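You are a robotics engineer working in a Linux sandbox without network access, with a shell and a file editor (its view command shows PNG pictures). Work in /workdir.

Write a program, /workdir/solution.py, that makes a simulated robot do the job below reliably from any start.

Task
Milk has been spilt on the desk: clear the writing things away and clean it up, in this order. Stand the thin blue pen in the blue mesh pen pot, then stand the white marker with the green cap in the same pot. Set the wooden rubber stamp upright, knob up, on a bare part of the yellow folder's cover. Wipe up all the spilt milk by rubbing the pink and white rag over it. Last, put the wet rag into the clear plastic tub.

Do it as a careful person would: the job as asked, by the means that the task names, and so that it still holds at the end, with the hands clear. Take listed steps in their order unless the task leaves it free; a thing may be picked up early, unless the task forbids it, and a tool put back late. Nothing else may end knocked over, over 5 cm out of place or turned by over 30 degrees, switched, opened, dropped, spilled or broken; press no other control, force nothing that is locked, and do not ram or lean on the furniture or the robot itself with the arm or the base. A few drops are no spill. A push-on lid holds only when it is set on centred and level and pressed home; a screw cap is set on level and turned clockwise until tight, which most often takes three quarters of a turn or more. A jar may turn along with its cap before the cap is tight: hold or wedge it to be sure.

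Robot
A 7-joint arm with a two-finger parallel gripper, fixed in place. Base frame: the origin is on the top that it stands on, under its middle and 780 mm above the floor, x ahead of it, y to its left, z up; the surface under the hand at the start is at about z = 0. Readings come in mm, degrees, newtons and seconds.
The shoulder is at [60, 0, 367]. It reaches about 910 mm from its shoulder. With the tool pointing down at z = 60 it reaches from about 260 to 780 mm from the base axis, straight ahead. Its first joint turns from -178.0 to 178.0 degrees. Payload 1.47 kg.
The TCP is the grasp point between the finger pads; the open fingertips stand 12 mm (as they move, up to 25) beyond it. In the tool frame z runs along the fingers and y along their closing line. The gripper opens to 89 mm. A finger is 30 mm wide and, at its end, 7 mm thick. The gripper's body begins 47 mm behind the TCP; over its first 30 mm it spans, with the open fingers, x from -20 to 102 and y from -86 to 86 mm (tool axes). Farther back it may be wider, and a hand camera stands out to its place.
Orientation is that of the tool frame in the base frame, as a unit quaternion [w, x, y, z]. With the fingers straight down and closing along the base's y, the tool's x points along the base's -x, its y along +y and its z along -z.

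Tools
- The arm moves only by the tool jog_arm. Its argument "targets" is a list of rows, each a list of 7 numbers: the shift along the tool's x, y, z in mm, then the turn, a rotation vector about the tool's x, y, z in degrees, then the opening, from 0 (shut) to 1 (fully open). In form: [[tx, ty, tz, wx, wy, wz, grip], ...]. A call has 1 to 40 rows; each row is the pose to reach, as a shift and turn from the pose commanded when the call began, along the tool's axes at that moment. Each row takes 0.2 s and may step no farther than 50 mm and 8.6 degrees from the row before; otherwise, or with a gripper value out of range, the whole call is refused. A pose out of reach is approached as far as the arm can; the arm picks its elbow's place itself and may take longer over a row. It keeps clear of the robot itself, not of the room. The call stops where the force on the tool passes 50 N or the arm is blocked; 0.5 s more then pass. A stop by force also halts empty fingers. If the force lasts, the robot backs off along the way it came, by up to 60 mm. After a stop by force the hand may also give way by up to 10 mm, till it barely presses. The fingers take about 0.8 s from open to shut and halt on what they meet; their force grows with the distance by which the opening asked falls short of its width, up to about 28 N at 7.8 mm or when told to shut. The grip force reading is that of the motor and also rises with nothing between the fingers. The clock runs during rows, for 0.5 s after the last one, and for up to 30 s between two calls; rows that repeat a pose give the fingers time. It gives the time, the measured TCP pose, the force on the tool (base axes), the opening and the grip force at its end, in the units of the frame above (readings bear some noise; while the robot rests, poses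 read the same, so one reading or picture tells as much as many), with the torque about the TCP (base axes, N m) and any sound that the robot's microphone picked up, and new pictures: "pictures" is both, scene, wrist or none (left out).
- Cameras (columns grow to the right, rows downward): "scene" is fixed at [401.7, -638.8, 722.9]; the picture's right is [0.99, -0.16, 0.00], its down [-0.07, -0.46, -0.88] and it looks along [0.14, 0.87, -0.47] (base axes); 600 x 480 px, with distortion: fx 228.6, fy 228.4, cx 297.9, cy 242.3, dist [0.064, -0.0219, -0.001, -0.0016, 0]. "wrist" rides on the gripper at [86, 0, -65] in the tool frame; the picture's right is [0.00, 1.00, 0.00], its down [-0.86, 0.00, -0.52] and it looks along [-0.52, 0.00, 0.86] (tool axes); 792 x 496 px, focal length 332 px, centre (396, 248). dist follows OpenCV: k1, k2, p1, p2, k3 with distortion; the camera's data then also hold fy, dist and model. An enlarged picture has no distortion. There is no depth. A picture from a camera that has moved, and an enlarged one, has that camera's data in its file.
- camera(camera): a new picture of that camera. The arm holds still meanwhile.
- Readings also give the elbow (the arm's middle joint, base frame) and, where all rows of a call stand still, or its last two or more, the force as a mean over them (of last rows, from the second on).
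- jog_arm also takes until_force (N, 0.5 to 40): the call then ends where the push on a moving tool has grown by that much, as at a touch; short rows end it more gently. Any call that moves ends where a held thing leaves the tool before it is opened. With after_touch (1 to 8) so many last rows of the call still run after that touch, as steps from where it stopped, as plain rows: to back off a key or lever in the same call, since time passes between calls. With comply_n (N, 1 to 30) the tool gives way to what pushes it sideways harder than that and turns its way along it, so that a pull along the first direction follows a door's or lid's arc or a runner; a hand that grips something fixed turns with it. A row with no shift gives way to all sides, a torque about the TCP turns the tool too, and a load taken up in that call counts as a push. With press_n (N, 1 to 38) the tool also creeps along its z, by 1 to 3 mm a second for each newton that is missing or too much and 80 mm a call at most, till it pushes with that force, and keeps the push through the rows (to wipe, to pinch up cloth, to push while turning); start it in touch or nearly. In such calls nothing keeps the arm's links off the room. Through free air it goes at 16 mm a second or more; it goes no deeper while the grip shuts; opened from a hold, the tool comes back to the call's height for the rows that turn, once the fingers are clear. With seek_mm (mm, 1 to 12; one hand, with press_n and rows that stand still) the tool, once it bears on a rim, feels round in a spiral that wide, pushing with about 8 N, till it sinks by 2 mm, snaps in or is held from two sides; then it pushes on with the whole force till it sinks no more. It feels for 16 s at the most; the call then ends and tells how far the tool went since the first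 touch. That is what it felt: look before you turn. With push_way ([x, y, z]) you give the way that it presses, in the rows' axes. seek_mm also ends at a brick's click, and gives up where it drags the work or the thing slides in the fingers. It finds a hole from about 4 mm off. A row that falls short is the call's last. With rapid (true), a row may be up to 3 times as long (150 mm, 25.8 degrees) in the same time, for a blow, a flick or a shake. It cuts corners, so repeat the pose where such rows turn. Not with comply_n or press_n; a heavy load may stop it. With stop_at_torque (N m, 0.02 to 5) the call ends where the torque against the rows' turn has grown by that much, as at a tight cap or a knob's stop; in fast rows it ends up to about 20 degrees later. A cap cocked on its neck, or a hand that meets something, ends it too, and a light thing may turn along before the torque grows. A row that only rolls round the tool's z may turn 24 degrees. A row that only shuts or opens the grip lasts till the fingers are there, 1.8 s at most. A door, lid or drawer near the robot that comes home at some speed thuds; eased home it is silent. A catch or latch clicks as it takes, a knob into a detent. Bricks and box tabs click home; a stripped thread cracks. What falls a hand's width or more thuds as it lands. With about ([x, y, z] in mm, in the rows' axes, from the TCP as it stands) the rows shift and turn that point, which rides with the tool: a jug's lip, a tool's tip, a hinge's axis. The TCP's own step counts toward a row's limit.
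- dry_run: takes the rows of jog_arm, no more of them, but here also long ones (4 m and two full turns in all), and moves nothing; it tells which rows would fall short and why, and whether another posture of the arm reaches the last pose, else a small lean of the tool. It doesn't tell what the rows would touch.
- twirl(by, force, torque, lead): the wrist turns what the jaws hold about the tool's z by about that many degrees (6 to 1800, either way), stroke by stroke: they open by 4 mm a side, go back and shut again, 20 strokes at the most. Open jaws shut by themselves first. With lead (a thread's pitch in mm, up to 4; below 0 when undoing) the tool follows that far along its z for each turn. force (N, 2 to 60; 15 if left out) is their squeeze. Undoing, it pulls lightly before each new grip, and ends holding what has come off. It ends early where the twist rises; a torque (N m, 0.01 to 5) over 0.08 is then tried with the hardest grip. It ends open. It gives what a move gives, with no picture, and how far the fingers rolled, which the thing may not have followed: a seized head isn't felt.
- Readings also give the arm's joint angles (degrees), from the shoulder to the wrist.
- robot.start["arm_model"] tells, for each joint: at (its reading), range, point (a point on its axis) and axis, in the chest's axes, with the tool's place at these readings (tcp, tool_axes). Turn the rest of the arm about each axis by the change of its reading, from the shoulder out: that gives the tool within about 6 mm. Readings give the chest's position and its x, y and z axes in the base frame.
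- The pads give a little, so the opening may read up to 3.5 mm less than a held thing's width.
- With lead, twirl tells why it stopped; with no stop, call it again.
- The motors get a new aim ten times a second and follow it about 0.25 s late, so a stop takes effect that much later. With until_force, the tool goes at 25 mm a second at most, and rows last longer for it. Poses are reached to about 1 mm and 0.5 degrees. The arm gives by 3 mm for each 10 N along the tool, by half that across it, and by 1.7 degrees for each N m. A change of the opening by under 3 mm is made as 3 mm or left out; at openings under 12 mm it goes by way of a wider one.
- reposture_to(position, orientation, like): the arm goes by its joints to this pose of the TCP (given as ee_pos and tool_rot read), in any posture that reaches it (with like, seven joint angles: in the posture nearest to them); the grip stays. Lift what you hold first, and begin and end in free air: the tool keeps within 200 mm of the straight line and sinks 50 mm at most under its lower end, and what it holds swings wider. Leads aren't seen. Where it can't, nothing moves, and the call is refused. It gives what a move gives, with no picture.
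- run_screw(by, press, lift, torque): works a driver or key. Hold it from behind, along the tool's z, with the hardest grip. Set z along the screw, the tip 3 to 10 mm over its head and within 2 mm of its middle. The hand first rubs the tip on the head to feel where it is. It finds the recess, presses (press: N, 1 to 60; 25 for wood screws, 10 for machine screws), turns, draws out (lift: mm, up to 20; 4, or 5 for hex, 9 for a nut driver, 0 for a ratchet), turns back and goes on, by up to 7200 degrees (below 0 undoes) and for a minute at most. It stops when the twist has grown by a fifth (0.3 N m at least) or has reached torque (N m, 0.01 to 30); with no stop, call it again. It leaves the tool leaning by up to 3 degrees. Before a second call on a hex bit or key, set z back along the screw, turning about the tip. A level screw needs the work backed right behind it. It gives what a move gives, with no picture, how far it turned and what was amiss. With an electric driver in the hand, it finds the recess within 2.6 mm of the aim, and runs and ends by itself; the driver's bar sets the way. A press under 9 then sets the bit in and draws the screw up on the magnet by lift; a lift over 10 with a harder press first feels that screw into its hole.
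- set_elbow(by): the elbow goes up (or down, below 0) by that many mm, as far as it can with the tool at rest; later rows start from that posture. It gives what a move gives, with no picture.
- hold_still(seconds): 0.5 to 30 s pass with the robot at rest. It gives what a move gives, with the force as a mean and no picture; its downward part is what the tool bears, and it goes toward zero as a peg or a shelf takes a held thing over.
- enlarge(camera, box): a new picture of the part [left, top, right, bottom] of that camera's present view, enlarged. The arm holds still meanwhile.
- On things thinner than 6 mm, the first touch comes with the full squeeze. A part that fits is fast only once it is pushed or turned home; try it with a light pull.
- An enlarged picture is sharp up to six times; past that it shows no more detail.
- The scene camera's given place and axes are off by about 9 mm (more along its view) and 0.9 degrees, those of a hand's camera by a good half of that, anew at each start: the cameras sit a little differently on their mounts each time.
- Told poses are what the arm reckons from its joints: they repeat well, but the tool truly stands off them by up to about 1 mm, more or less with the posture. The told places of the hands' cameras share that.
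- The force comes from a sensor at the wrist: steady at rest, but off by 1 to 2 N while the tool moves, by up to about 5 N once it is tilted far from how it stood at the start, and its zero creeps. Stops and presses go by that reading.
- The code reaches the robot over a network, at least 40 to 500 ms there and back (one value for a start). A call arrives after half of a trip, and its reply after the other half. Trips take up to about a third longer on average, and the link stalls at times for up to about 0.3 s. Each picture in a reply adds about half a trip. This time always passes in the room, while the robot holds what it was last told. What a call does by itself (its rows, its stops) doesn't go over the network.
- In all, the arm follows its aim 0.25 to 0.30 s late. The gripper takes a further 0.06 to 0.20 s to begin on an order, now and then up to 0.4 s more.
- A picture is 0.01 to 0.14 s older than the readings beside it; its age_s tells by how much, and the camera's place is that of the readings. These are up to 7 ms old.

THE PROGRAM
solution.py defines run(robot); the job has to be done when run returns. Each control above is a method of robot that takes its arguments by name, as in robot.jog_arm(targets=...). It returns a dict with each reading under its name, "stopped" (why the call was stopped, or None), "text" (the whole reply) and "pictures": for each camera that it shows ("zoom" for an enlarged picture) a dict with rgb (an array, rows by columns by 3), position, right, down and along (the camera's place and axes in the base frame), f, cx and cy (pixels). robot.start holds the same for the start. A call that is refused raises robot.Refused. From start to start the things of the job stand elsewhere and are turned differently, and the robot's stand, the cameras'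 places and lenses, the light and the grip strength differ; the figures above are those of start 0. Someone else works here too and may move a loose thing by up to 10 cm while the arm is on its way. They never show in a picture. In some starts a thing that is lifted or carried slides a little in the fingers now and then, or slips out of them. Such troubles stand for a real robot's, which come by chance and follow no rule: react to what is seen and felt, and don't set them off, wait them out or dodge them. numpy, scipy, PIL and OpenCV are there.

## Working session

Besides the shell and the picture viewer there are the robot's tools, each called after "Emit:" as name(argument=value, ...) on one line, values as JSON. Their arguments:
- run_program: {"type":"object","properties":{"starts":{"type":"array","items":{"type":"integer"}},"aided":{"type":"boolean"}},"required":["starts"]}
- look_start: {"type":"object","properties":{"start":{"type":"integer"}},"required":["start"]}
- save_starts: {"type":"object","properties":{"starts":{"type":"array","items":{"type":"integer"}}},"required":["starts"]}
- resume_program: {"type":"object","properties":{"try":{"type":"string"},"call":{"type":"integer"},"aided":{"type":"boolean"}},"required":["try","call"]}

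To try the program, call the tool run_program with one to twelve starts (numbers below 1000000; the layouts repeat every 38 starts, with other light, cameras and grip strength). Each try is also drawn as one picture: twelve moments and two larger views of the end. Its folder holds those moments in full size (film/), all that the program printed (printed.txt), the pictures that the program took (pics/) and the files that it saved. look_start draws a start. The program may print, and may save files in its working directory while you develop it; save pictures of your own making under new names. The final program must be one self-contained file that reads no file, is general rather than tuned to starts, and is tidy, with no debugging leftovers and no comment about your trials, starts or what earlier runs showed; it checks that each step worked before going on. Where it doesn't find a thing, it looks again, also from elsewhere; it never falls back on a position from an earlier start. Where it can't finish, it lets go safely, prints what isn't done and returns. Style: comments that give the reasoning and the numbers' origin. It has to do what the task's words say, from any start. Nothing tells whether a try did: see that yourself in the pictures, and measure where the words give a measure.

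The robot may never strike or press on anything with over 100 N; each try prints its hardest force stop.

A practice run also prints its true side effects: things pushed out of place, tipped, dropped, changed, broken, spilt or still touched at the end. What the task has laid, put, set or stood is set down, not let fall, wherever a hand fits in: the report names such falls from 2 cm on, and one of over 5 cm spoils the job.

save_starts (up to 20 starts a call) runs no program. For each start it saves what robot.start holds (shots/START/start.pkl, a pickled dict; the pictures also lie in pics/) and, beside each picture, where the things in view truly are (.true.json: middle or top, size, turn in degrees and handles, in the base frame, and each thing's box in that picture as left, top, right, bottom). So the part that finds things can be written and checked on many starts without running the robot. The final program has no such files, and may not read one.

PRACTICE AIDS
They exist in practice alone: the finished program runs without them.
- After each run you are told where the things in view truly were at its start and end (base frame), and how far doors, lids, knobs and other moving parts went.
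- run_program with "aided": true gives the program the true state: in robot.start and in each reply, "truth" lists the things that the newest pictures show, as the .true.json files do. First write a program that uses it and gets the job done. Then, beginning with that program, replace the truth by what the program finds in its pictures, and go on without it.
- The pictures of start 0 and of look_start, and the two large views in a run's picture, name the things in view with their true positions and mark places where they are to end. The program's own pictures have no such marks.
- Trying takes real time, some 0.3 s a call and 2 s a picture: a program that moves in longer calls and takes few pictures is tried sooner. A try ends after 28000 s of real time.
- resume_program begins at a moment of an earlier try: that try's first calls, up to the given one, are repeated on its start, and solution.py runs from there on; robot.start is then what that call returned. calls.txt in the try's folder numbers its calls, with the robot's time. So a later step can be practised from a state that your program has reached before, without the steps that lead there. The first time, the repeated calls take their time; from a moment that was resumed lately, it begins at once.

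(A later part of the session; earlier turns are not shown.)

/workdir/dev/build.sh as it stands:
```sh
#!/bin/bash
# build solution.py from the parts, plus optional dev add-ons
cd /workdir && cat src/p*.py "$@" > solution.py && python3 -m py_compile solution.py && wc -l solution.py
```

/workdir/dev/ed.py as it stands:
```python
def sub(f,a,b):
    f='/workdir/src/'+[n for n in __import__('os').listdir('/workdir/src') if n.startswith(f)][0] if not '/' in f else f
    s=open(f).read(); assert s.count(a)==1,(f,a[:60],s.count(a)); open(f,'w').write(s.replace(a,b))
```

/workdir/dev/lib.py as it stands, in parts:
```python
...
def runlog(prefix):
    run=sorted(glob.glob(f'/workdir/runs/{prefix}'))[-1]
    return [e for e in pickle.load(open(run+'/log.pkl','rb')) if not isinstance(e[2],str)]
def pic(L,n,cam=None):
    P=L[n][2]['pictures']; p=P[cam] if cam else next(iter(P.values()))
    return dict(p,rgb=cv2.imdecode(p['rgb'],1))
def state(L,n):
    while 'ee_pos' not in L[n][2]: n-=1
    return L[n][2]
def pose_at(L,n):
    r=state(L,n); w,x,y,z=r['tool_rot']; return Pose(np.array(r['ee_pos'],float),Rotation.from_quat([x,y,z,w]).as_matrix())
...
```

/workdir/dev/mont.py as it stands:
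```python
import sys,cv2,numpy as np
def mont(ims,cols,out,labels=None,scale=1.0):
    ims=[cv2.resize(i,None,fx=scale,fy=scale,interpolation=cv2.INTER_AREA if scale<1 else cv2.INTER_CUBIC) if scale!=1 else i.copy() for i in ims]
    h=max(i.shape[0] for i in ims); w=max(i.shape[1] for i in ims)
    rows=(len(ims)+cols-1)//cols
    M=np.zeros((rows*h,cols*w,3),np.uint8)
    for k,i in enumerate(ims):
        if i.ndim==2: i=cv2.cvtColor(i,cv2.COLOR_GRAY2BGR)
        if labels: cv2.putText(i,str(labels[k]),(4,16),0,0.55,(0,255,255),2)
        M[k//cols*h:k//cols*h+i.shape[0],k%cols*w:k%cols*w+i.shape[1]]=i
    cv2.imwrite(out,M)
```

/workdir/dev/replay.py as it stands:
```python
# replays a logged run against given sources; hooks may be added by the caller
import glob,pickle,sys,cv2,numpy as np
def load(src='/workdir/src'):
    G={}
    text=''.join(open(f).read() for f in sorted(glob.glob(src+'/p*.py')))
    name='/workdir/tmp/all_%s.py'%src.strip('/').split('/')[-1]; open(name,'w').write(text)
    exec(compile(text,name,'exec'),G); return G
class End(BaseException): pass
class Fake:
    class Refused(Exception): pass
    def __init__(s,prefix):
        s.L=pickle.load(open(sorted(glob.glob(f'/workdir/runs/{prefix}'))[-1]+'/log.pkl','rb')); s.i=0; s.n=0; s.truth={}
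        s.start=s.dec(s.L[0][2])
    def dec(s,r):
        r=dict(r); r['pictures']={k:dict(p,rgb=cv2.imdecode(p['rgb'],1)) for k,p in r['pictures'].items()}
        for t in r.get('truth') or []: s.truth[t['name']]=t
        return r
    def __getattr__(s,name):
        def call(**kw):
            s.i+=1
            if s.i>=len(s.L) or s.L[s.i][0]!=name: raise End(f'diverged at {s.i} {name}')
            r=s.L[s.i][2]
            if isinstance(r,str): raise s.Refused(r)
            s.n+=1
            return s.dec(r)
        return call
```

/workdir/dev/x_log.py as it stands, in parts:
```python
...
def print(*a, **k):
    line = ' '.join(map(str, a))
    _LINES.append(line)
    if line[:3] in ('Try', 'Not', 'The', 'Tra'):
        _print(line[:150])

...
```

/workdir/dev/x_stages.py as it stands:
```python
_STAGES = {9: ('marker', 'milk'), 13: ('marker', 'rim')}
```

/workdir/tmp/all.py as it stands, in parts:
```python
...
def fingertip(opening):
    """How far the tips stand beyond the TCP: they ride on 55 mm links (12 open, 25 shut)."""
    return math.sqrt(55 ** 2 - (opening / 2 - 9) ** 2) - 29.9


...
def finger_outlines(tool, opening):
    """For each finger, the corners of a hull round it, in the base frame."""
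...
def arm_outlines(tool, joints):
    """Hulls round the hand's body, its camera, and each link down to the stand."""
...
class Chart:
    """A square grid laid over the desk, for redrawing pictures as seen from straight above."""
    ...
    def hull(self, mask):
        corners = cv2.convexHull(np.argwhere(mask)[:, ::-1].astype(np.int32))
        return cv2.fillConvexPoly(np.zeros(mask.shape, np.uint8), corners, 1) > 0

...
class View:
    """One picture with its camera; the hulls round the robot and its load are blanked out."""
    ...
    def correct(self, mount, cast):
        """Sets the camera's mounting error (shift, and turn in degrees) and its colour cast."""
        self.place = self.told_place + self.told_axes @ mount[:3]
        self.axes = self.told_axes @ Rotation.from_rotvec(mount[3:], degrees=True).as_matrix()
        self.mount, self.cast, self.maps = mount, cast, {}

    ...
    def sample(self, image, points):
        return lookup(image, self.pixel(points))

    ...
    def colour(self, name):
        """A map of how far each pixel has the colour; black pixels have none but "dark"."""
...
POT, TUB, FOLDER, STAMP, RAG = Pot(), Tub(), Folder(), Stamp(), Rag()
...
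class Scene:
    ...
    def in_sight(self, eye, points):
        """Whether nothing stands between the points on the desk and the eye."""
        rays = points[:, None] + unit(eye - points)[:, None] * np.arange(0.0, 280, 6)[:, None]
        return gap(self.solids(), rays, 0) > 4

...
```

```bash
cd /workdir && sed -n 278,310p src/p5*; cat src/p3*
```

```text
        seen = [view.sample(view.clear, points) * self.in_sight(view.place, points)
                for view in views]
        milky = [view.sample(view.colour("milky"), points) for view in views]
        milk[self.wettable] = np.multiply(seen, milky).sum(0) / np.maximum(np.sum(seen, 0), 1) > 0.6
        return self.chart.opened(milk, 2.5)

    def rag_area(self, views, height):
        """The pink and white patch with the most pink, as it shows at a height; or None."""
        chart = self.chart
        points = chart.points + height * UP
        pink = overlay(views, "pink", points) * self.in_range
        white = overlay(views, "ivory", points) * (chart.grown(pink > 0.25, 45) & self.top)
        if self.milk is not None:
            white[chart.grown(self.milk, 4)] = 0
        whole = chart.opened(chart.closed(pink + white > 0.4, 7), 8)
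        rag = max(patches(whole), key=lambda patch: pink[patch].sum(), default=whole)
        return rag if chart.area(pink * rag) > 150 else None

    def map_rag(self, views):
        self.rag = self.rag_area(views, 10)      # about the height of its folds

    def rag_has_moved(self, views):
        """Whether the desk's cloth now shows where the rag lay."""
        return overlay(views, "cloth", self.chart.points[self.rag] + 10 * UP).mean() > 0.4

    def rag_in_tub(self, views):
        """Whether the rag shows in the tub, and neither beside it nor over its rim."""
        beyond = TUB.beyond_rim(self.poses[TUB], self.chart.points) > 6
        areas = [rag for rag in (self.rag_area(views, z) for z in (15, 45)) if rag is not None]
        return bool(areas) and all(self.chart.area(rag & beyond) < 250 for rag in areas)


# ----------------------------------------------------------------------------------
# Pictures
# ----------------------------------------------------------------------------------

def lookup(image, pixels):
    """The image's values at these (column, row) places; 0 outside it."""
    flat = pixels.reshape(-1, 2).astype(np.float32)
    if not len(flat):
        return np.zeros(pixels.shape[:-1] + image.shape[2:], image.dtype)
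    # cv2.remap wants a map of two dimensions, each below 32767.
    padded = np.resize(flat, (math.ceil(len(flat) / 1024), 1024, 2))
    values = cv2.remap(image, padded, None, cv2.INTER_LINEAR).reshape((-1,) + image.shape[2:])
    return values[:len(flat)].reshape(pixels.shape[:-1] + image.shape[2:])


def blur(image, sigma):
    return cv2.GaussianBlur(image, (0, 0), sigma)


class Chart:
    """A square grid laid over the desk, for redrawing pictures as seen from straight above."""

    def __init__(self, centre, half, step):
        self.step = step
        self.corner = level(centre) - [half, half, 0]
        ticks = np.arange(0, 2 * half + step / 2, step)
        x, y = np.meshgrid(ticks, ticks)
        self.points = self.corner + np.stack([x, y, np.zeros_like(x)], -1)

    def point(self, column, row):
        return self.corner + self.step * np.stack([column, row, np.zeros_like(row)], -1)

    def cell(self, points):
        return (points - self.corner)[..., :2] / self.step

    def disc(self, diameter):
        size = 2 * round(diameter / self.step / 2) + 1
        return cv2.getStructuringElement(cv2.MORPH_ELLIPSE, (size, size))

    def grown(self, mask, by):
        """The mask with its outline moved outward by so many mm; inward, if below 0."""
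        change = cv2.dilate if by > 0 else cv2.erode
        return change(mask.astype(np.uint8), self.disc(2 * abs(by))) > 0

    def opened(self, mask, radius):
        return self.grown(self.grown(mask, -radius), radius)

    def closed(self, mask, radius):
        return self.grown(self.grown(mask, radius), -radius)

    def hull(self, mask):
        corners = cv2.convexHull(np.argwhere(mask)[:, ::-1].astype(np.int32))
        return cv2.fillConvexPoly(np.zeros(mask.shape, np.uint8), corners, 1) > 0

    def swept(self, path, radius):
        """The cells within a radius of the line through these points."""
        cells = np.round(self.cell(path)).astype(np.int32)
        line = cv2.polylines(np.zeros(self.points.shape[:2], np.uint8), [cells], False, 1)
        return self.grown(line, radius)

    def area(self, mask):
        return mask.sum() * self.step ** 2

    def depth(self, mask):
        """How far each cell lies inside the mask."""
        return ndimage.distance_transform_edt(mask) * self.step


def ramp(x, zero, one):
    """0 at the first limit and 1 at the second, level beyond both."""
    return np.clip((x - zero) / (one - zero), 0, 1)


# How far a pixel has each colour, from red = log(R/G) and yellow = log(G/B), both 0 on the
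# white paper, and light, which is 0 on the brighter parts of the picture. Measured (red,
# yellow): pen and pot (-0.27, -0.38), cap (-0.6, 0.64), folder (0.32, 1.45), wood (0.3, 0.57),
# tub (0.11, 0.03), milk (-0.01, 0.07), the rag's pink (0.5, -0.15) and ivory (0.04, 0.12),
# the desk cloth's cream (0.12, 0.28), brown (0.35, 0.3) and orange (0.26, 0.62).
COLOURS = {
    "blue": lambda red, yellow, light: ramp(yellow, -0.02, -0.26) * ramp(red, 0.05, -0.08),
    "green": lambda red, yellow, light: ramp(red, -0.15, -0.45) * ramp(yellow, 0.05, 0.25),
    "yellow": lambda red, yellow, light: (ramp(yellow - 2 * red, 0.3, 0.5) * ramp(yellow, 0.7, 0.95)
                                          * ramp(red, 0.02, 0.12)),
    "wood": lambda red, yellow, light: (ramp(yellow, 0.33, 0.45) * ramp(red, 0.16, 0.22)
                                        * ramp(yellow - 2 * red, 0.42, 0.26)),
    "lilac": lambda red, yellow, light: (ramp(yellow - red, 0.1, -0.04) * ramp(yellow, 0.24, 0.08)
                                         * ramp(red, 0.04, 0.08) * ramp(red, 0.33, 0.22)),
    "pink": lambda red, yellow, light: (ramp(red, 0.2, 0.35) * ramp(yellow, 0.08, -0.02)
                                        * ramp(light, -1.3, -0.9)),
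    "white": lambda red, yellow, light: (ramp(np.abs(red), 0.13, 0.07) * ramp(yellow, 0.23, 0.16)
                                         * ramp(yellow, -0.14, -0.06) * ramp(light, -1.1, -0.7)),
    "ivory": lambda red, yellow, light: (ramp(yellow, 0.01, 0.07) * ramp(yellow - red, -0.04, 0.02)
                                         * COLOURS["white"](red, yellow, light)),
    "milky": lambda red, yellow, light: (ramp(yellow, 0.19, 0.14) * ramp(yellow, -0.12, -0.06)
                                         * ramp(red, 0.25, 0.2) * ramp(light, -1.6, -1.2)),
    "dark": lambda red, yellow, light: (ramp(np.abs(red), 0.2, 0.1) * ramp(light, -0.5, -0.85)
                                        * ramp(np.abs(yellow), 0.3, 0.18)),
    "smooth": lambda red, yellow, light: ramp(blur(np.abs(light - blur(light, 3)), 3), 0.045, 0.02),
    "cloth": lambda red, yellow, light: ramp(red, 0.04, 0.09) * ramp(yellow, 0.14, 0.22),
}


class View:
    """One picture with its camera; the hulls round the robot and its load are blanked out."""

    def __init__(self, picture, robot=(), load=()):
        self.rgb = np.asarray(picture["rgb"], np.uint8)
        self.focal, self.middle = picture["f"], np.array([picture["cx"], picture["cy"]])
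        self.told_axes = np.stack([picture[k] for k in ("right", "down", "along")], -1)
        self.told_place = np.array(picture["position"], float)
        self.robot, self.load = robot, load
        self.correct(np.zeros(6), np.zeros(2))

    def showing_load(self):
        view = copy.copy(self)
        view.load, view.maps = (), {}
        return view

    def correct(self, mount, cast):
        """Sets the camera's mounting error (shift, and turn in degrees) and its colour cast."""
        self.place = self.told_place + self.told_axes @ mount[:3]
        self.axes = self.told_axes @ Rotation.from_rotvec(mount[3:], degrees=True).as_matrix()
        self.mount, self.cast, self.maps = mount, cast, {}

    def pixel(self, points):
        local = (points - self.place) @ self.axes
        return self.middle - 0.5 + self.focal * local[..., :2] / np.maximum(local[..., 2:], 1.0)

    def ray(self, pixels):
        local = (np.asarray(pixels, float) + 0.5 - self.middle) / self.focal
        return np.concatenate([local, np.ones_like(local[..., :1])], -1) @ self.axes.T

    def on_plane(self, pixels, z=0.0):
        rays = self.ray(pixels)
        return self.place + rays * (z - self.place[2]) / np.minimum(rays[..., 2:], -1e-3)

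    def sample(self, image, points):
        return lookup(image, self.pixel(points))

    def logs(self):
        """log(R/G), log(G/B) and the log of the brightness; a slight blur tames the grain."""
        logs = np.log(blur(self.rgb.astype(np.float32), 0.7) + 2)
        return np.dstack([logs[..., 0] - logs[..., 1], logs[..., 1] - logs[..., 2], logs.mean(2)])

    def colour(self, name):
        """A map of how far each pixel has the colour; black pixels have none but "dark"."""
        if name not in self.maps:
            red, yellow, light = np.moveaxis(self.logs, -1, 0)
            share = COLOURS[name](red - self.cast[0], yellow - self.cast[1],
                                  light - np.percentile(light[::4, ::4], 90))
            if name != "dark":
                share = share * ramp(self.rgb.max(2), 18.0, 34.0)
            self.maps[name] = (share * self.clear).astype(np.float32)
        return self.maps[name]

    def unlike(self, others):
        """How far each pixel differs from what other views show at the same spot of the desk.

        Gives the least and the mean of that, as maps; a spot that none of them shows gets 0.3.
        """
        rows, columns = np.mgrid[0.5:self.rgb.shape[0]:2, 0.5:self.rgb.shape[1]:2]
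        pixels = np.dstack([columns, rows])
        spots = self.on_plane(pixels)
        own, clear = lookup(self.logs, pixels), lookup(self.clear, pixels)
        least, total, count = np.ones_like(clear), np.full_like(clear, 0.03), 0.1
        for other in others:
            both = (clear * other.sample(other.clear, spots) > 0.99).astype(np.float32)
            change = (own - other.sample(other.logs, spots)) * both[..., None]
            change[..., :2] -= (self.cast - other.cast) * both[..., None]
            # Exposure and the arm's soft shadow change the brightness of wide areas.
            change[..., 2] -= blur(change[..., 2], 14) / (blur(both, 14) + 1e-3)
            unlike = ramp(blur(length(blur(change, 0.8)), 1.0), 0.07, 0.18)
            least = np.where(both > 0, np.minimum(least, unlike), least)
            total, count = total + both * unlike, count + both
        return [cv2.resize(each.astype(np.float32), self.rgb.shape[1::-1])
                for each in (np.minimum(least, total / count), total / count)]

    def mark_raised_wood(self, survey, first_survey):
        """Adds the colour "raised wood": wood where other views show something else on the desk.

        The cloth's orange has the stamp's colour, but it lies flat and looks alike from all sides.
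        A stamp that has fallen over is low as well; but it is new to its place.
        """
        least, mean = self.unlike([view for view in survey if length(view.place - self.place) > 60])
        # The least misses where the stamp overlaps itself; the mean also marks what it hides.
        raised = (least + mean) / 2
        if survey is not first_survey:      # cloth that has been uncovered is new too, but flat
            raised = np.maximum(raised, np.minimum(self.unlike(first_survey)[0], 3 * mean))
        self.maps["raised wood"] = self.colour("wood") * raised

    @property
    def clear(self):
        """1 where the picture shows the room, 0 where it is blanked out."""
        if "clear" not in self.maps:
            self.maps["clear"] = mask = np.ones(self.rgb.shape[:2], np.float32)
            for corners in (*self.robot, *self.load):
                pixels = np.round(np.clip(self.pixel(corners), -2e4, 2e4)).astype(np.int32)
                cv2.fillConvexPoly(mask, cv2.convexHull(pixels), 0.0)
        return self.maps["clear"]


def matched_pixels(first, second, chart):
    """Pixels of two views that show the same spots, matched in their redrawn top views."""
    greys, seen = [], True
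    for view in (first, second):
        grey = np.log(view.sample(view.rgb.astype(np.float32).mean(2), chart.points) + 8)
        # Taking out the local mean makes the match blind to shadows and exposure.
        grey = blur(grey, 1.0) - blur(grey, 12)
        greys.append(np.clip(128 + 200 * grey, 0, 255).astype(np.uint8))
        seen = seen & (view.sample(view.clear, chart.points) > 0.99)
    seen = cv2.erode(seen.astype(np.uint8), chart.disc(50))
    corners = cv2.goodFeaturesToTrack(greys[0], 250, 0.08, 10, mask=seen, blockSize=9)
    if corners is None:
        return np.zeros((0, 2)), np.zeros((0, 2))
    flow = dict(winSize=(21, 21), maxLevel=3)
    there, found, misfit = cv2.calcOpticalFlowPyrLK(greys[0], greys[1], corners, None, **flow)
    back = cv2.calcOpticalFlowPyrLK(greys[1], greys[0], there, None, **flow)[0]
    good = ((found > 0) & (misfit < 14) & (length(back - corners) < 0.4))[:, 0]
    return (first.pixel(chart.point(*corners[good, 0].T)),
            second.pixel(chart.point(*there[good, 0].T)))


def calibrate(views, pairs, chart, doubt):
    """The mounting error of the views' camera: it makes the pairs agree on the desk's pattern.

    doubt is its stated size (mm, degrees), which holds the fit where matches are few.
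    Also returns how many matches agree.
    """
    matches = [(a, b, *matched_pixels(a, b, chart)) for a, b in pairs]

    def misfit(mount):
        for view in views:
            view.correct(mount, view.cast)
        errors = [(a.on_plane(in_a) - b.on_plane(in_b))[:, :2].ravel()
                  for a, b, in_a, in_b in matches]
        return np.concatenate(errors + [mount / np.repeat(doubt, 3)])

    mount = views[0].mount
    # Matches on things above the desk disagree; a narrowing robust loss drops them.
    for scale in (8.0, 3.0, 1.2, 0.5):
        mount = optimize.least_squares(misfit, mount, loss="cauchy", f_scale=scale,
                                       x_scale=[1, 1, 1, 0.1, 0.1, 0.1], max_nfev=25).x
    return mount, int((np.abs(misfit(mount)) < 1).sum() / 2)


def cast_between(views, known, points):
    """The colour cast of the views' camera, from spots that views of a known cast show as well."""
    changes = []
    for a, b in itertools.product(views, known):
        both = points[a.sample(a.clear, points) * b.sample(b.clear, points) > 0.99]
        changes.append((a.sample(a.logs, both) - b.sample(b.logs, both))[:, :2] + b.cast)
    return np.median(np.vstack(changes + [np.zeros((1, 2))]), 0)
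```

```bash
cd /workdir && diff bak/src11/p7* src/p7*; diff bak/src11/p6* src/p6* | head -40; sed -n 255,300p runs/044_start5040/log.txt | cut -c1-150; cat dev/lv.py
```

```text
92,98c92,102
<     def look_at(self, target, count=3, distance=290):
<         """Steep, close views of a point, from places at least 120 mm apart."""
<         azimuth, tilt, top = combinations(np.arange(0.0, 360, 30), [10.0, 22.0, 34.0],
<                                           np.arange(0.0, 360, 30))
<         eyes = target - distance * leaning(azimuth, tilt)
<         poses, cost, views = viewpoints(eyes, target, heading(top)), ((tilt - 20) / 16) ** 2, []
<         for _ in range(count):
---
>     def look_at(self, target):
>         """Three close views of a point, from places at least 120 mm apart; steep, if it may be."""
>         if self.arm.limp:
>             eyes, poses = viewpoints_past(target)
>         else:
>             azimuth, tilt, top = combinations(np.arange(0.0, 360, 30), [10.0, 22.0, 34.0],
>                                               np.arange(0.0, 360, 30))
>             eyes = target - 290 * leaning(azimuth, tilt)
>             poses = viewpoints(eyes, target, heading(top))
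>         cost, views = ((angle_between(eyes - target, UP) - 20) / 16) ** 2, []
>         for _ in range(3):
105,108c109
<         """Where milk shows in views from three sides.
< 
<         The hand points beside and below the spill, so that neither fingers nor rag hide it.
<         """
---
>         """Where milk shows in views from three sides."""
112,114c113
<         azimuth, tilt, past = combinations(np.arange(0.0, 360, 15), [34.0, 42.0], [60, -60])
<         eyes = target - 410 * leaning(azimuth, tilt)
<         poses = viewpoints(eyes, eyes + leaning(azimuth + past, tilt - 15), heading(azimuth + past))
---
>         eyes, poses = viewpoints_past(target)
157c156
<         scene.survey = views
---
>         scene.survey, scene.first_survey = views, scene.first_survey or views
11c11,12
< HOVER = 55.0      # the hand comes down to a grip from this far above it
---
> HOVER = 55.0            # the hand comes down to a grip from this far above it
> BRUSH = 4.0             # how far a finger may push the light tub aside, where there is no other way
37,38c38,39
< def with_room_to_shut(poses, cost, solids, opening):
<     """The same for a grip, where nothing else may come between the fingers either."""
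---
> def shuts_freely(poses, solids, opening):
>     """Whether nothing else comes between the fingers, as they shut from this opening."""
40,41c41
<     cost = np.where(gap_at(solids, poses, swept) < 0, np.inf, cost)
<     return with_clearance(poses, cost, solids, opening)
---
>     return gap_at(solids, poses, swept) >= 0
57,59c57,65
< def grips(scene, thing, opening):
<     """Grips across a thing's axis, with the fingers slanting toward the end that is to go down."""
<     pose, ground = scene.poses[thing], scene.ground(thing)
---
> def viewpoints_past(target):
>     """Eyes round a point, and tool poses that aim past it, so that no hanging rag hides it."""
>     azimuth, tilt, past = combinations(np.arange(0.0, 360, 15), [34.0, 42.0], [60, -60])
>     eyes, aims = target - 410 * leaning(azimuth, tilt), leaning(azimuth + past, tilt - 15)
>     return eyes, viewpoints(eyes, eyes + aims, heading(azimuth + past))
> 
> 
> def grips_across(part, pose, ground, opening, depth):
>     """Grips across a part's axis, with the fingers slanting toward the end that is to go down."""
61c67
<     hold, slant, roll, flip = combinations(range(len(thing.holds)), thing.slants,
---
>     hold, slant, roll, flip = combinations(range(len(part.holds)), part.slants,
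63c69
<     place, cost = np.array(thing.holds, float)[hold].T
---
>     place, cost = np.array(part.holds, float)[hold].T
71,73c77,79
<     shut = 2 * thing.radius
  207 camera 
  208 enlarge 
      strokes 65 hub [804.9  57.3   0. ] tilt 22 az 0 joints [ 5. 67. -0. 72. -5. 20. 37.] drawn in 0
  209 dry_run 
  210 t339 jog_arm 21 {'press_n': np.float64(5.6), 'push_way': [-0.3272681470759351, 0.18737167042866826, 0.9261681364796862]} [829.3  80.6  29.8] F[ 
  211 dry_run 
  212 t344 jog_arm 20 {'press_n': np.float64(5.6), 'push_way': [-0.3699613925860169, 0.2587996313201896, 0.8922731189632179]} [787.2 127.3  28.9] F[ 0
  213 dry_run 
  214 t348 jog_arm 19 {'press_n': np.float64(5.6), 'push_way': [-0.22108981573849545, 0.33063315027798174, 0.9174971462157123]} [739.4  86.3  28.5] F[
  215 dry_run 
  216 t352 jog_arm 15 {'press_n': np.float64(5.6), 'push_way': [-0.15478507075931833, 0.18738087972666742, 0.970015457496886]} [793.3  54.   30.2] F[-
  217 t355 jog_arm 11  [792.8  52.4 213.5] F[ 0.6  0.7 -1.1] w3.1  
  218 t358 repostu   [787.3 296.  233.8] F[ 0.6  0.9 -1.2] w3.1  
  219 camera 
  220 t360 repostu   [606.9 190.2 234. ] F[ 0.2 -0.4 -0.1] w3.1  
  221 camera 
  222 enlarge 
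      milk seen 3 views [([676.0, 39.0], 150)]
== rub 
  223 t368 repostu   [615.9  69.7 213.4] F[ 0.5 -1.  -0.3] w3.1  
  224 camera 
  225 enlarge 
  226 t372 jog_arm 13  [615.8  68.8  67.3] F[ 0.3 -1.2  0.5] w3.1  
  227 t374 hold_st  {'seconds': 0.5} [615.4  68.8  67.3] F[ 0.4 -1.3  0.4] w3.1  
  228 t376 jog_arm 7 {'until_force': 5} [617.   69.6  35.7] F[ 0.3 -1.2  2.3] w3.1  
  229 t378 jog_arm 8 {'until_force': 3.5} [617.3  70.1  34.1] F[-0.1 -1.6  3.3] w3.1 stopped in row 7: the force on the tool changed by as much as was
  230 t379 hold_st  {'seconds': 0.5} [616.6  70.2  34.3] F[ 0.7 -1.3  2.9] w3.1  
  231 t380 jog_arm 1  [616.6  70.2  34.7] F[ 0.6 -1.2  2.1] w3.1  
  232 camera 
  233 enlarge 
      strokes 11 hub [669.9  42.3   0. ] tilt 6 az 160 joints [ 3. 57. -0. 81.  3. 48. 91.] drawn in 0
  234 dry_run 
  235 t384 jog_arm 13 {'press_n': np.float64(6.4), 'push_way': [0.11399901414689212, -0.24565939674988424, 0.962629568194339]} [673.2  41.2  30.2] F[ 
  236 camera 
  237 enlarge 
      strokes 11 hub [669.9  42.3   0. ] tilt 6 az 160 joints [ 3. 57. -0. 81.  3. 48. 91.] drawn in 0
  238 dry_run 
  239 t388 jog_arm 11 {'press_n': np.float64(6.4), 'push_way': [0.042511474176600283, -0.09599094070241568, 0.9944739885318256]} [672.   43.1  29.4] F
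  240 t390 jog_arm 11  [671.9  41.8 210. ] F[ 0.6 -0.6 -0.5] w3.1  
  241 t393 repostu   [590.1 188.7 234.3] F[ 0.6 -0.6 -0.3] w3.1  
  242 camera 
  243 t395 repostu   [771.3 293.9 233.7] F[ 0.6  0.9 -1.1] w3.1  
  244 camera 
  245 enlarge 
      milk seen 3 views [([677.0, 37.0], 112)]
== rub 
import sys,glob,pickle,cv2; sys.path.insert(0,'/workdir/dev')
from mont import mont
cols,sc=int(sys.argv[1]),float(sys.argv[2]); ims=[];names=[]
for a in sys.argv[3:]:
    if 'start' in a:
        L=[e for e in pickle.load(open(sorted(glob.glob(f'/workdir/runs/{a}'))[-1]+'/log.pkl','rb')) if not isinstance(e[2],str)]; run=a; continue
    p=next(iter(L[int(a)][2]['pictures'].values()))
    ims.append(cv2.resize(cv2.imdecode(p['rgb'],1)[...,::-1],None,fx=sc,fy=sc,interpolation=cv2.INTER_AREA)); names.append(f'{run} {a}')
mont(ims,cols,'/workdir/tmp/a.png',names)
```

```bash
cd /workdir && python dev/lv.py 2 1.0 044_start5040 219 221 222 244
```

```text
(no output)
```

View /workdir/tmp/a.png

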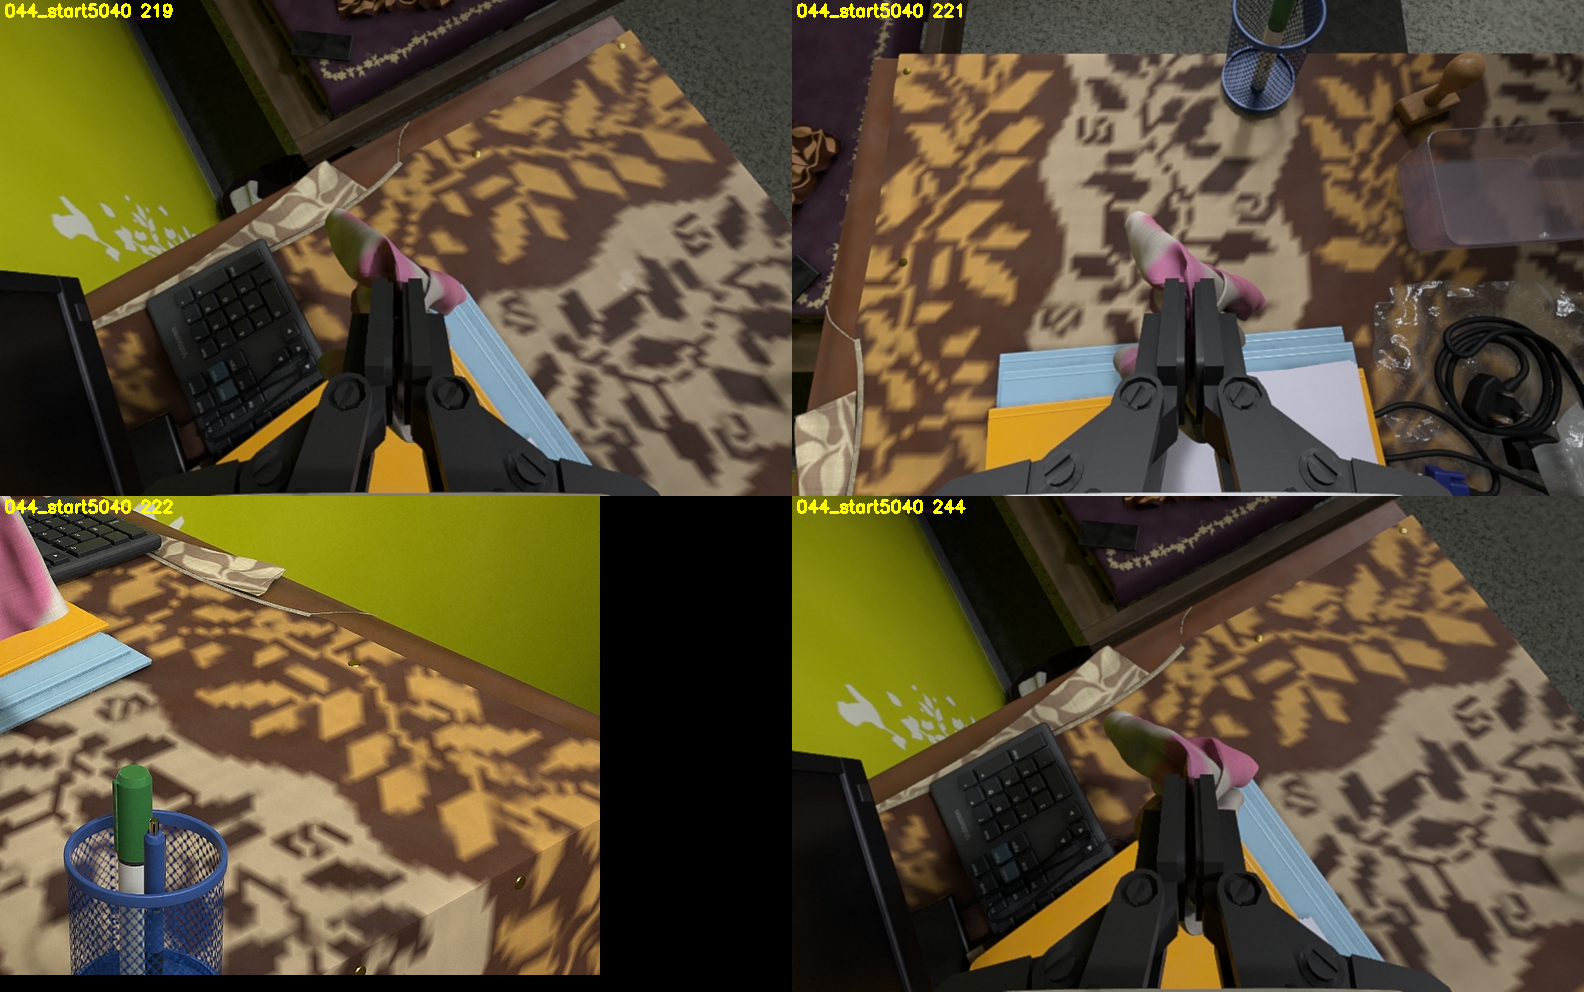

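```bash
cd /workdir && cat > dev/t_milkspot.py <<'EOF'
import sys; sys.path.insert(0,'dev')
from lib import *
import re
run=sys.argv[1]; spot=np.array(eval(sys.argv[2]),float); L=runlog(run)
log=open(sorted(glob.glob(f'runs/{run}'))[-1]+'/log.txt').read()
E={m[0]:(np.array(eval(m[1])),np.array(eval(m[2]))) for m in re.findall(r'calibration (\w+) (\[.*?\]) (\[.*?\])',log)}
print(E)
ims=[];names=[]
ch=Chart(spot,90,0.75)
for n in map(int,sys.argv[3:]):
    cam='wrist' if L[n][0]=='camera' else 'scene'
    tool=pose_at(L,n); st=state(L,n)
    robot=finger_outlines(tool,st['gripper_width'])
    if cam=='scene': robot+=arm_outlines(tool,np.array(st['joint angles']))
    tips=tool.pos+fingertip(0)*tool.rot[:,2]
    v=View(pic(L,n),robot,[tips+np.vstack([RAG.hull,-RAG.hull@tool.rot.T])]); v.correct(*E[cam])
    a=v.sample(v.rgb,ch.points)[::-1]; m=v.sample(v.colour('milky'),ch.points)[::-1]; c=v.sample(v.clear,ch.points)[::-1]
    b=np.dstack([m*255,m*255,np.maximum(m*255,120*(1-c))]).astype(np.uint8)
    ims.append(np.vstack([a,b])); names.append(str(n))
    print(n,cam,v.sample(v.logs,spot[None])-[*v.cast,0],v.sample(v.clear,spot[None]), v.place)
mont(ims,6,'tmp/a.png',names)
EOF
python dev/t_milkspot.py 044_start5040 '[676,39,0]' 219 221 222 242 244 245
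```

```text
{'wrist': (array([ 0.89,  2.31, -4.66, -0.39, -0.14,  0.23]), array([ 0.  , -0.08])), 'scene': (array([-6.44, -2.04,  4.88,  0.18, -0.5 , -0.32]), array([ 0.01, -0.04]))}
219 wrist [[0.19 0.16 4.09]] [1.] [801.12 286.3  344.53]
221 wrist [[0.25 0.18 4.09]] [0.] [605.11 172.53 344.65]
222 scene [[ 0.04 -0.14  4.27]] [1.] [  55.39 -634.18  560.06]
242 wrist [[0.25 0.19 3.95]] [0.] [588.31 171.65 344.94]
244 wrist [[0.21 0.15 4.03]] [1.] [785.44 283.81 344.84]
245 scene [[ 0.03 -0.17  4.29]] [1.] [  55.39 -634.18  560.06]
```

View /workdir/tmp/a.png

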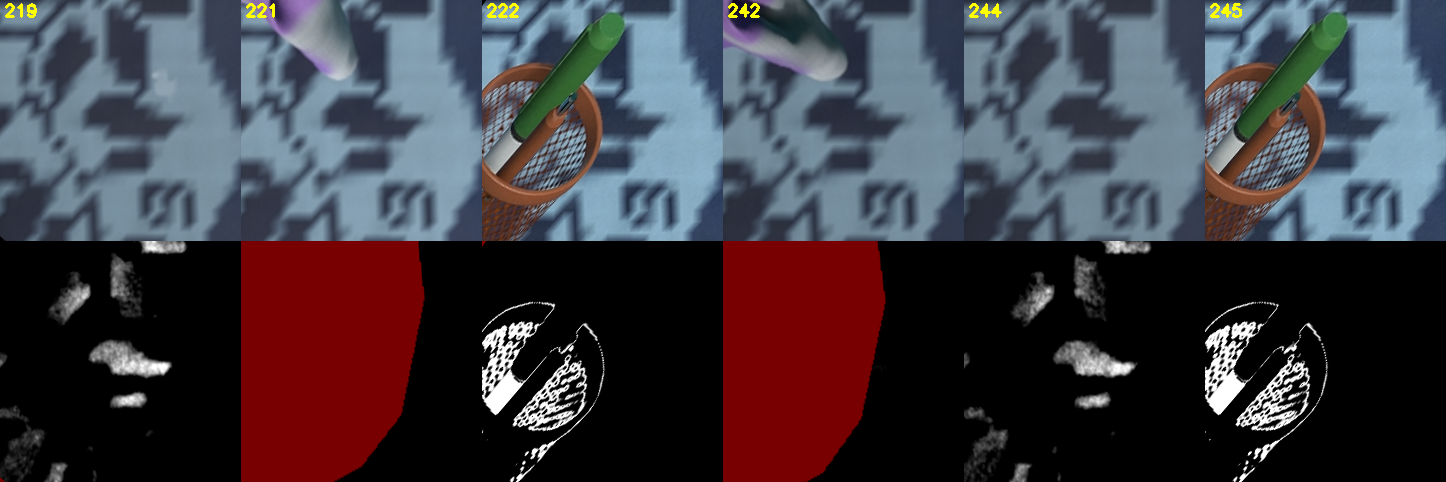

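```bash
cd /workdir; ls dev; python dev/t_milkspot.py 044_start481 '[630,25,0]' $(grep -B6 "milk seen" runs/044_start481/log.txt | grep "camera\|enlarge" | awk '{print $1}' | sed -n 4,9p)
```

```text
build.sh
camu.py
colours.py
crops.py
ed.py
endcheck.py
endpics.py
keys.py
kin0.py
lib.py
lv.py
maps.py
mk_corpus.py
mont.py
offline.py
prof.py
r240.py
r_same.py
replay.py
show.py
t_5032.py
t_5032b.py
t_barred.py
t_carry.py
t_carry2.py
t_dbg.py
t_find.py
t_glance.py
t_glance2.py
t_intub.py
t_landed.py
t_lying.py
t_maps.py
t_milkspot.py
t_neck.py
t_plan.py
t_ragarea.py
t_random.py
t_regrip.py
t_regrip2.py
t_rub.py
t_stamp.py
t_stamp2.py
t_stamptub.py
t_stand.py
t_swing.py
t_swing2.py
t_tight.py
t_tub.py
t_why.py
t_wipe.py
tidy.py
x_base.py
x_blind.py
x_drop.py
x_lie.py
x_log.py
x_only.py
x_ragheld.py
x_self.py
x_short.py
x_stages.py
x_survey.py
x_tip.py
x_try.py
{'wrist': (array([-1.44,  2.12, -8.41,  0.16,  0.13,  0.11]), array([ 0.06, -0.02])), 'scene': (array([ 2.47, -0.57,  0.74,  0.22, -0.74, -0.1 ]), array([ 0.04, -0.02]))}
207 wrist [[0.12 0.24 5.03]] [0.] [555.55 175.87 348.35]
209 wrist [[0.11 0.23 5.05]] [1.] [750.45 289.55 348.17]
210 scene [[-0.43 -0.53  4.46]] [1.] [  58.98 -493.31  720.78]
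230 wrist [[0.12 0.23 5.01]] [1.] [729.23 283.78 348.86]
232 wrist [[0.12 0.26 5.03]] [0.] [510.52 115.35 348.44]
233 scene [[-0.45 -0.52  4.46]] [1.] [  58.98 -493.31  720.78]
```

View /workdir/tmp/a.png

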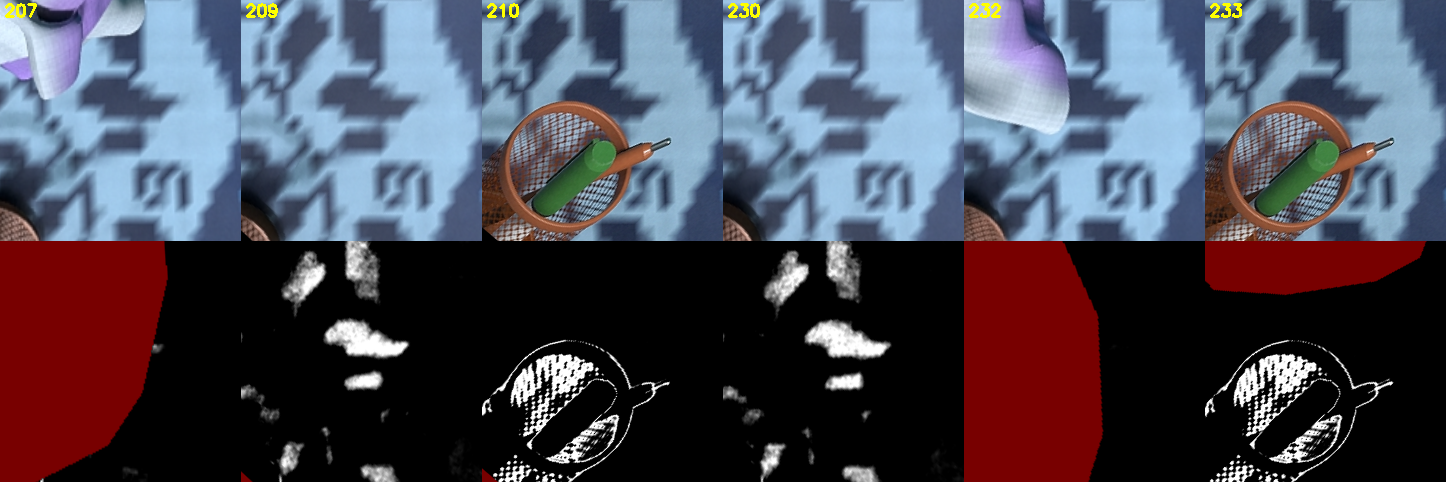

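```bash
cd /workdir && cat > tmp/e2.py <<'EOF'
import sys; sys.path.insert(0,'/workdir/dev')
from ed import sub
sub('p5', '''        """The milk that the views agree on; the wet cloth's glare shows in one view at a time."""
        points, milk = self.chart.points[self.wettable], np.zeros_like(self.wettable)
        seen = [view.sample(view.clear, points) * self.in_sight(view.place, points)
                for view in views]
        milky = [view.sample(view.colour("milky"), points) for view in views]
        milk[self.wettable] = np.multiply(seen, milky).sum(0) / np.maximum(np.sum(seen, 0), 1) > 0.6
''', '''        """The milk that the views agree on.

        The cloth's sheen looks like a film of milk, though from one side only. So where no second
        view can tell, only plain white counts.
        """
        points, milk = self.chart.points[self.wettable], np.zeros_like(self.wettable)
        seen = np.array([view.sample(view.clear, points) * self.in_sight(view.place, points)
                         for view in views])
        milky, white = ([view.sample(view.colour(colour), points) for view in views]
                        for colour in ("milky", "white"))
        shown = seen * np.where(seen.sum(0) > 1.5, milky, white)
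        milk[self.wettable] = shown.sum(0) / np.maximum(seen.sum(0), 1) > 0.6
''')
EOF
python tmp/e2.py; for d in runs/0[2-4]*; do [ -f $d/log.txt ] && n=$(grep -c "== rub" $d/log.txt) && [ $n -gt 1 ] && echo $d $n $(grep "milk seen" $d/log.txt | sed -n 2,4p | cut -c17-90 | tr '\n' ' '); done; ls -d runs/0[2-4]* | wc -l; cat dev/offline.py
```

```text
runs/021_start240 10 3 views [([726.0, 51.0], 275), ([700.0, 129.0], 156)] 3 views [] 3 views []
runs/022_start278 4 3 views [] 3 views [] 3 views []
runs/044_start481 10 3 views [([635.0, 10.0], 143), ([628.0, 35.0], 131)] 3 views [([627.0, 35.0], 150), ([634.0, 9.0], 125)] 3 views [([626.0, 35.0], 150), ([634.0, 9.0], 125)]
runs/044_start5040 10 3 views [([676.0, 39.0], 150)] 3 views [([677.0, 37.0], 112)] 3 views [([676.0, 39.0], 137)]
120
# rebuilds views and a scene from the pictures of a clean run
import sys,glob,json,cv2,numpy as np
sys.path.insert(0,'/workdir/dev')
from replay import load
globals().update(load(__import__('os').environ.get('SRC','/workdir/src')))
def pic(run,n):
    f=glob.glob(f'/workdir/runs/{run}/pics/{n:03d}_*.png')[0]
    d=json.load(open(f[:-4]+'.json')); d['rgb']=cv2.imread(f)[...,::-1].copy(); d['kind']=f.split('_')[-1][:-4]; return d
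def numbers(run,kind='wrist'):
    return sorted(int(f.split('/')[-1].split('_')[0]) for f in glob.glob(f'/workdir/runs/{run}/pics/*_{kind}.png'))
def tool_of(p):
    A=np.stack([p[k] for k in('right','down','along')],-1)
    L=np.array([[0,1,0],[-0.857,0,-0.515],[-0.515,0,0.857]]).T
    u,_,vt=np.linalg.svd(A@L.T); R=u@vt
    return Pose(np.array(p['position'])-R@CAMERA_PLACE,R)
class Off:
    def __init__(s,run,first):
        s.run=run; s.err=(np.zeros(6),np.zeros(2))
        v=[s.view(n) for n in first[:-6]]; plane=Pose(25*UP,np.eye(3))
        s.scene=S=Scene(folder_outline(v,plane)); views=[s.view(n) for n in first[-6:]]
        mount,ag=calibrate(views,itertools.combinations(views,2),Chart(S.room.rot@[520,0,0],480,1.5),[5,.5])
        s.err=mount,colour_cast(views,S.poses[FOLDER])
        for v in views: v.correct(*s.err)
        S.survey=S.first_survey=views; S.map_cover(views); S.map_top(views); S.map_milk(views); S.map_rag(views)
        for t in RIGID: S.search(t,views)
    def view(s,n,width=88.8,rag=False):
        p=pic(s.run,n); tool=tool_of(p); load=[]
        if rag:
            tips=tool.pos+fingertip(0)*tool.rot[:,2]; load=[tips+np.vstack([RAG.hull,-RAG.hull@tool.rot.T])]
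        v=View(p,finger_outlines(tool,width),load); v.correct(*s.err); v.n=n; return v
```

```bash
cd /workdir && sed -n 29,215p runs/044_start5040/log.txt | grep -v "camera \|enlarge \|dry_run\|hold_st\|repostu" | cut -c1-200 | awk '!/jog_arm 4 /'
```

```text
== take pen 
== choose_grip pen 
      cost 0.5 opening 31.6 tilt 20 joints [ -1.  59.   0.  74. -18.  31.  43.]
   20 t39 jog_arm 1  [360.8  91.  333.4] F[ 0.1 -0.7 -0.1] w31.9  
   25 t47 jog_arm 3 {'until_force': 5} [785.2 -37.3  84.9] F[ 0.5  0.3 -0.6] w31.9  
   29 t52 jog_arm 11 {'until_force': 5} [785.9 -36.4  33. ] F[ 0.   0.6 -0.1] w31.9  
   30 t54 jog_arm 8 {'until_force': 3.5} [785.5 -37.2  28.6] F[0.1 0.7 0.3] w31.9 stopped in row 7: the force on the tool changed by as much as was asked; the commanded pos 
   32 t56 jog_arm 1  [785.7 -37.6  29. ] F[0.5 0.3 0.4] w12.1  
      grip pen [38.1 -0.  39.6] z[0.94, -0.0, 0.34] [(0.79, 0.9), (0.78, 0.75)]
== put  pot
   38 t65 jog_arm 24  [526.4 -78.8 241.1] F[-0.4 -1.5  1.1] w12.1  
      grip pen [38.1 -0.  39.6] z[0.94, -0.0, 0.34] [(0.12, 0.9), (0.79, 0.77)]
   41 t68 jog_arm 1  [526.4 -80.4 242. ] F[-0.6 -1.8  0.4] w12.1  
   42 t73 jog_arm 22 {'until_force': 5} [526.9 -79.4 136. ] F[-0.3 -2.   1. ] w12.1  
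   67 t108 jog_arm 1  [527.5 -79.1 124. ] F[-0.2 -2.   0.7] w30.1  
   68 t110 jog_arm 6  [527.1 -79.3 194.5] F[-0.4 -2.1  0.9] w30.1  
   69 t112 jog_arm 1  [527.5 -79.7 194.8] F[-0.4 -2.2  0.7] w88.7  
      fit pot 3v 0.74 at [525.9 -84.8  49. ] z[0.0, 0.0, 1.0] 0.1s
      fit pen 3v 0.54 at [ 514.6 -104.4   70.3] z[-0.16, -0.28, 0.95] 0.4s
Trying again: the pen isn't seen where it belongs
== recover 
   76 t120 jog_arm 1  [460.8   8.5 222.2] F[ 0.   0.7 -0.1] w88.7  
== survey 
      fit pot 6v 0.69 at [526.2 -84.4  49. ] z[0.0, 0.0, 1.0] 0.3s
      fit tub 6v 0.58 at [299.8  61.   30. ] z[0.0, 0.0, 1.0] 0.3s
      fit pen 6v 0.60 at [517.7 -99.2  73.8] z[-0.04, -0.07, -1.0] 0.9s
      fit marker 6v 0.86 at [697.4  36.9   9. ] z[-0.48, -0.88, 0.0] 0.4s
      fit stamp 6v 0.68 at [340.4 -51.   39. ] z[0.0, 0.0, 1.0] 2.3s
      milk [801.6  48.7   0. ] 11788 rag [861.3 216.2   0. ] 18281
== take marker 
== choose_grip marker 
      cost 0.6 opening 40 tilt 21 joints [ 13.  68.  -0.  51. -19.  72. -40.]
   92 t149 jog_arm 1  [361.   91.1 333.5] F[-0.4 -0.5  0.1] w39.7  
   97 t158 jog_arm 3 {'until_force': 5} [720.9  83.5  85.8] F[-0.1 -0.6  0.2] w39.7  
  101 t163 jog_arm 11 {'until_force': 5} [720.4  83.9  33.6] F[ 0.2 -0.7  0.5] w39.7  
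  102 t165 jog_arm 7 {'until_force': 3.5} [721.1  82.7  29.8] F[ 0.1 -0.8  1.1] w39.7 stopped in row 6: the force on the tool changed by as much as was asked; the commanded pos 
  104 t167 jog_arm 1  [720.1  83.6  30. ] F[ 0.1 -0.5  1.3] w20.5  
      grip marker [-41.5   0.   37.6] z[-0.94, -0.0, 0.34] [(0.23, 0.74), (0.36, 0.78)]
== put  pot
      grip marker [-41.5   0.   37.6] z[-0.94, -0.0, 0.34] [(0.24, 0.74), (0.36, 0.69)]
  115 t180 jog_arm 1  [524.  -83.5 241.5] F[ 0.1 -1.5  0.1] w20.5  
  116 t186 jog_arm 22 {'until_force': 5} [523.6 -84.1 141.2] F[ 0.7 -1.4  0.3] w20.5 stopped in row 22: the force on the tool changed by as much as was asked; the commanded po 
Trying again: the marker doesn't touch down where it should
== recover 
  118 t188 jog_arm 9  [525.  -83.7 290.7] F[ 0.3 -1.7 -0.1] w20.5  
== survey marker
      fit pot 6v 0.63 at [526.5 -84.2  49. ] z[0.0, 0.0, 1.0] 0.2s
      fit tub 6v 0.57 at [300.4  61.1  30. ] z[0.0, 0.0, 1.0] 0.3s
      fit pen 6v 0.60 at [518.  -99.   73.8] z[-0.04, -0.07, -1.0] 0.8s
      fit stamp 6v 0.74 at [338.3 -51.3  39. ] z[0.0, 0.0, 1.0] 2.2s
      milk [801.6  48.7   0. ] 11788 rag [861.7 216.4   0. ] 18362
== put  pot
  135 t217 jog_arm 21  [529.4 -62.4 241.7] F[ 0.2 -1.2 -0.1] w20.1  
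      grip marker [-41.5   0.   37.6] z[-0.94, -0.0, 0.34] [(0.08, 0.67), (0.47, 0.77)]
  138 t221 jog_arm 1  [527.9 -63.4 242.1] F[ 0.  -1.2  0.6] w20.1  
  139 t226 jog_arm 22 {'until_force': 5} [528.1 -62.1 135.1] F[-0.2 -1.3  0.6] w20.1  
  161 t256 jog_arm 1  [528.3 -62.1 125.3] F[ 0.  -1.3  0.5] w38.4  
  162 t258 jog_arm 6  [527.4 -61.7 195.2] F[ 0.2 -1.2  0.4] w38.4  
  163 t260 jog_arm 1  [527.7 -61.8 195.3] F[ 0.1 -1.1  0.4] w88.3  
      fit pot 3v 0.70 at [525.4 -84.4  49. ] z[0.0, 0.0, 1.0] 0.1s
      fit marker 3v 0.66 at [522.2 -78.8  71. ] z[-0.0, -0.0, -1.0] 0.5s
```

```bash
cd /workdir && echo "_STAGES = {0: ('stamp', 'tub'), 8: ('stamp', 'wall'), 12: ('stamp', 'rim'), 21: ('stamp', 'tub'), 4: ('stamp', 'rim')}" > dev/x_stages.py && dev/build.sh dev/x_log.py dev/x_drop.py dev/x_stages.py
```

```text
2644 solution.py
```

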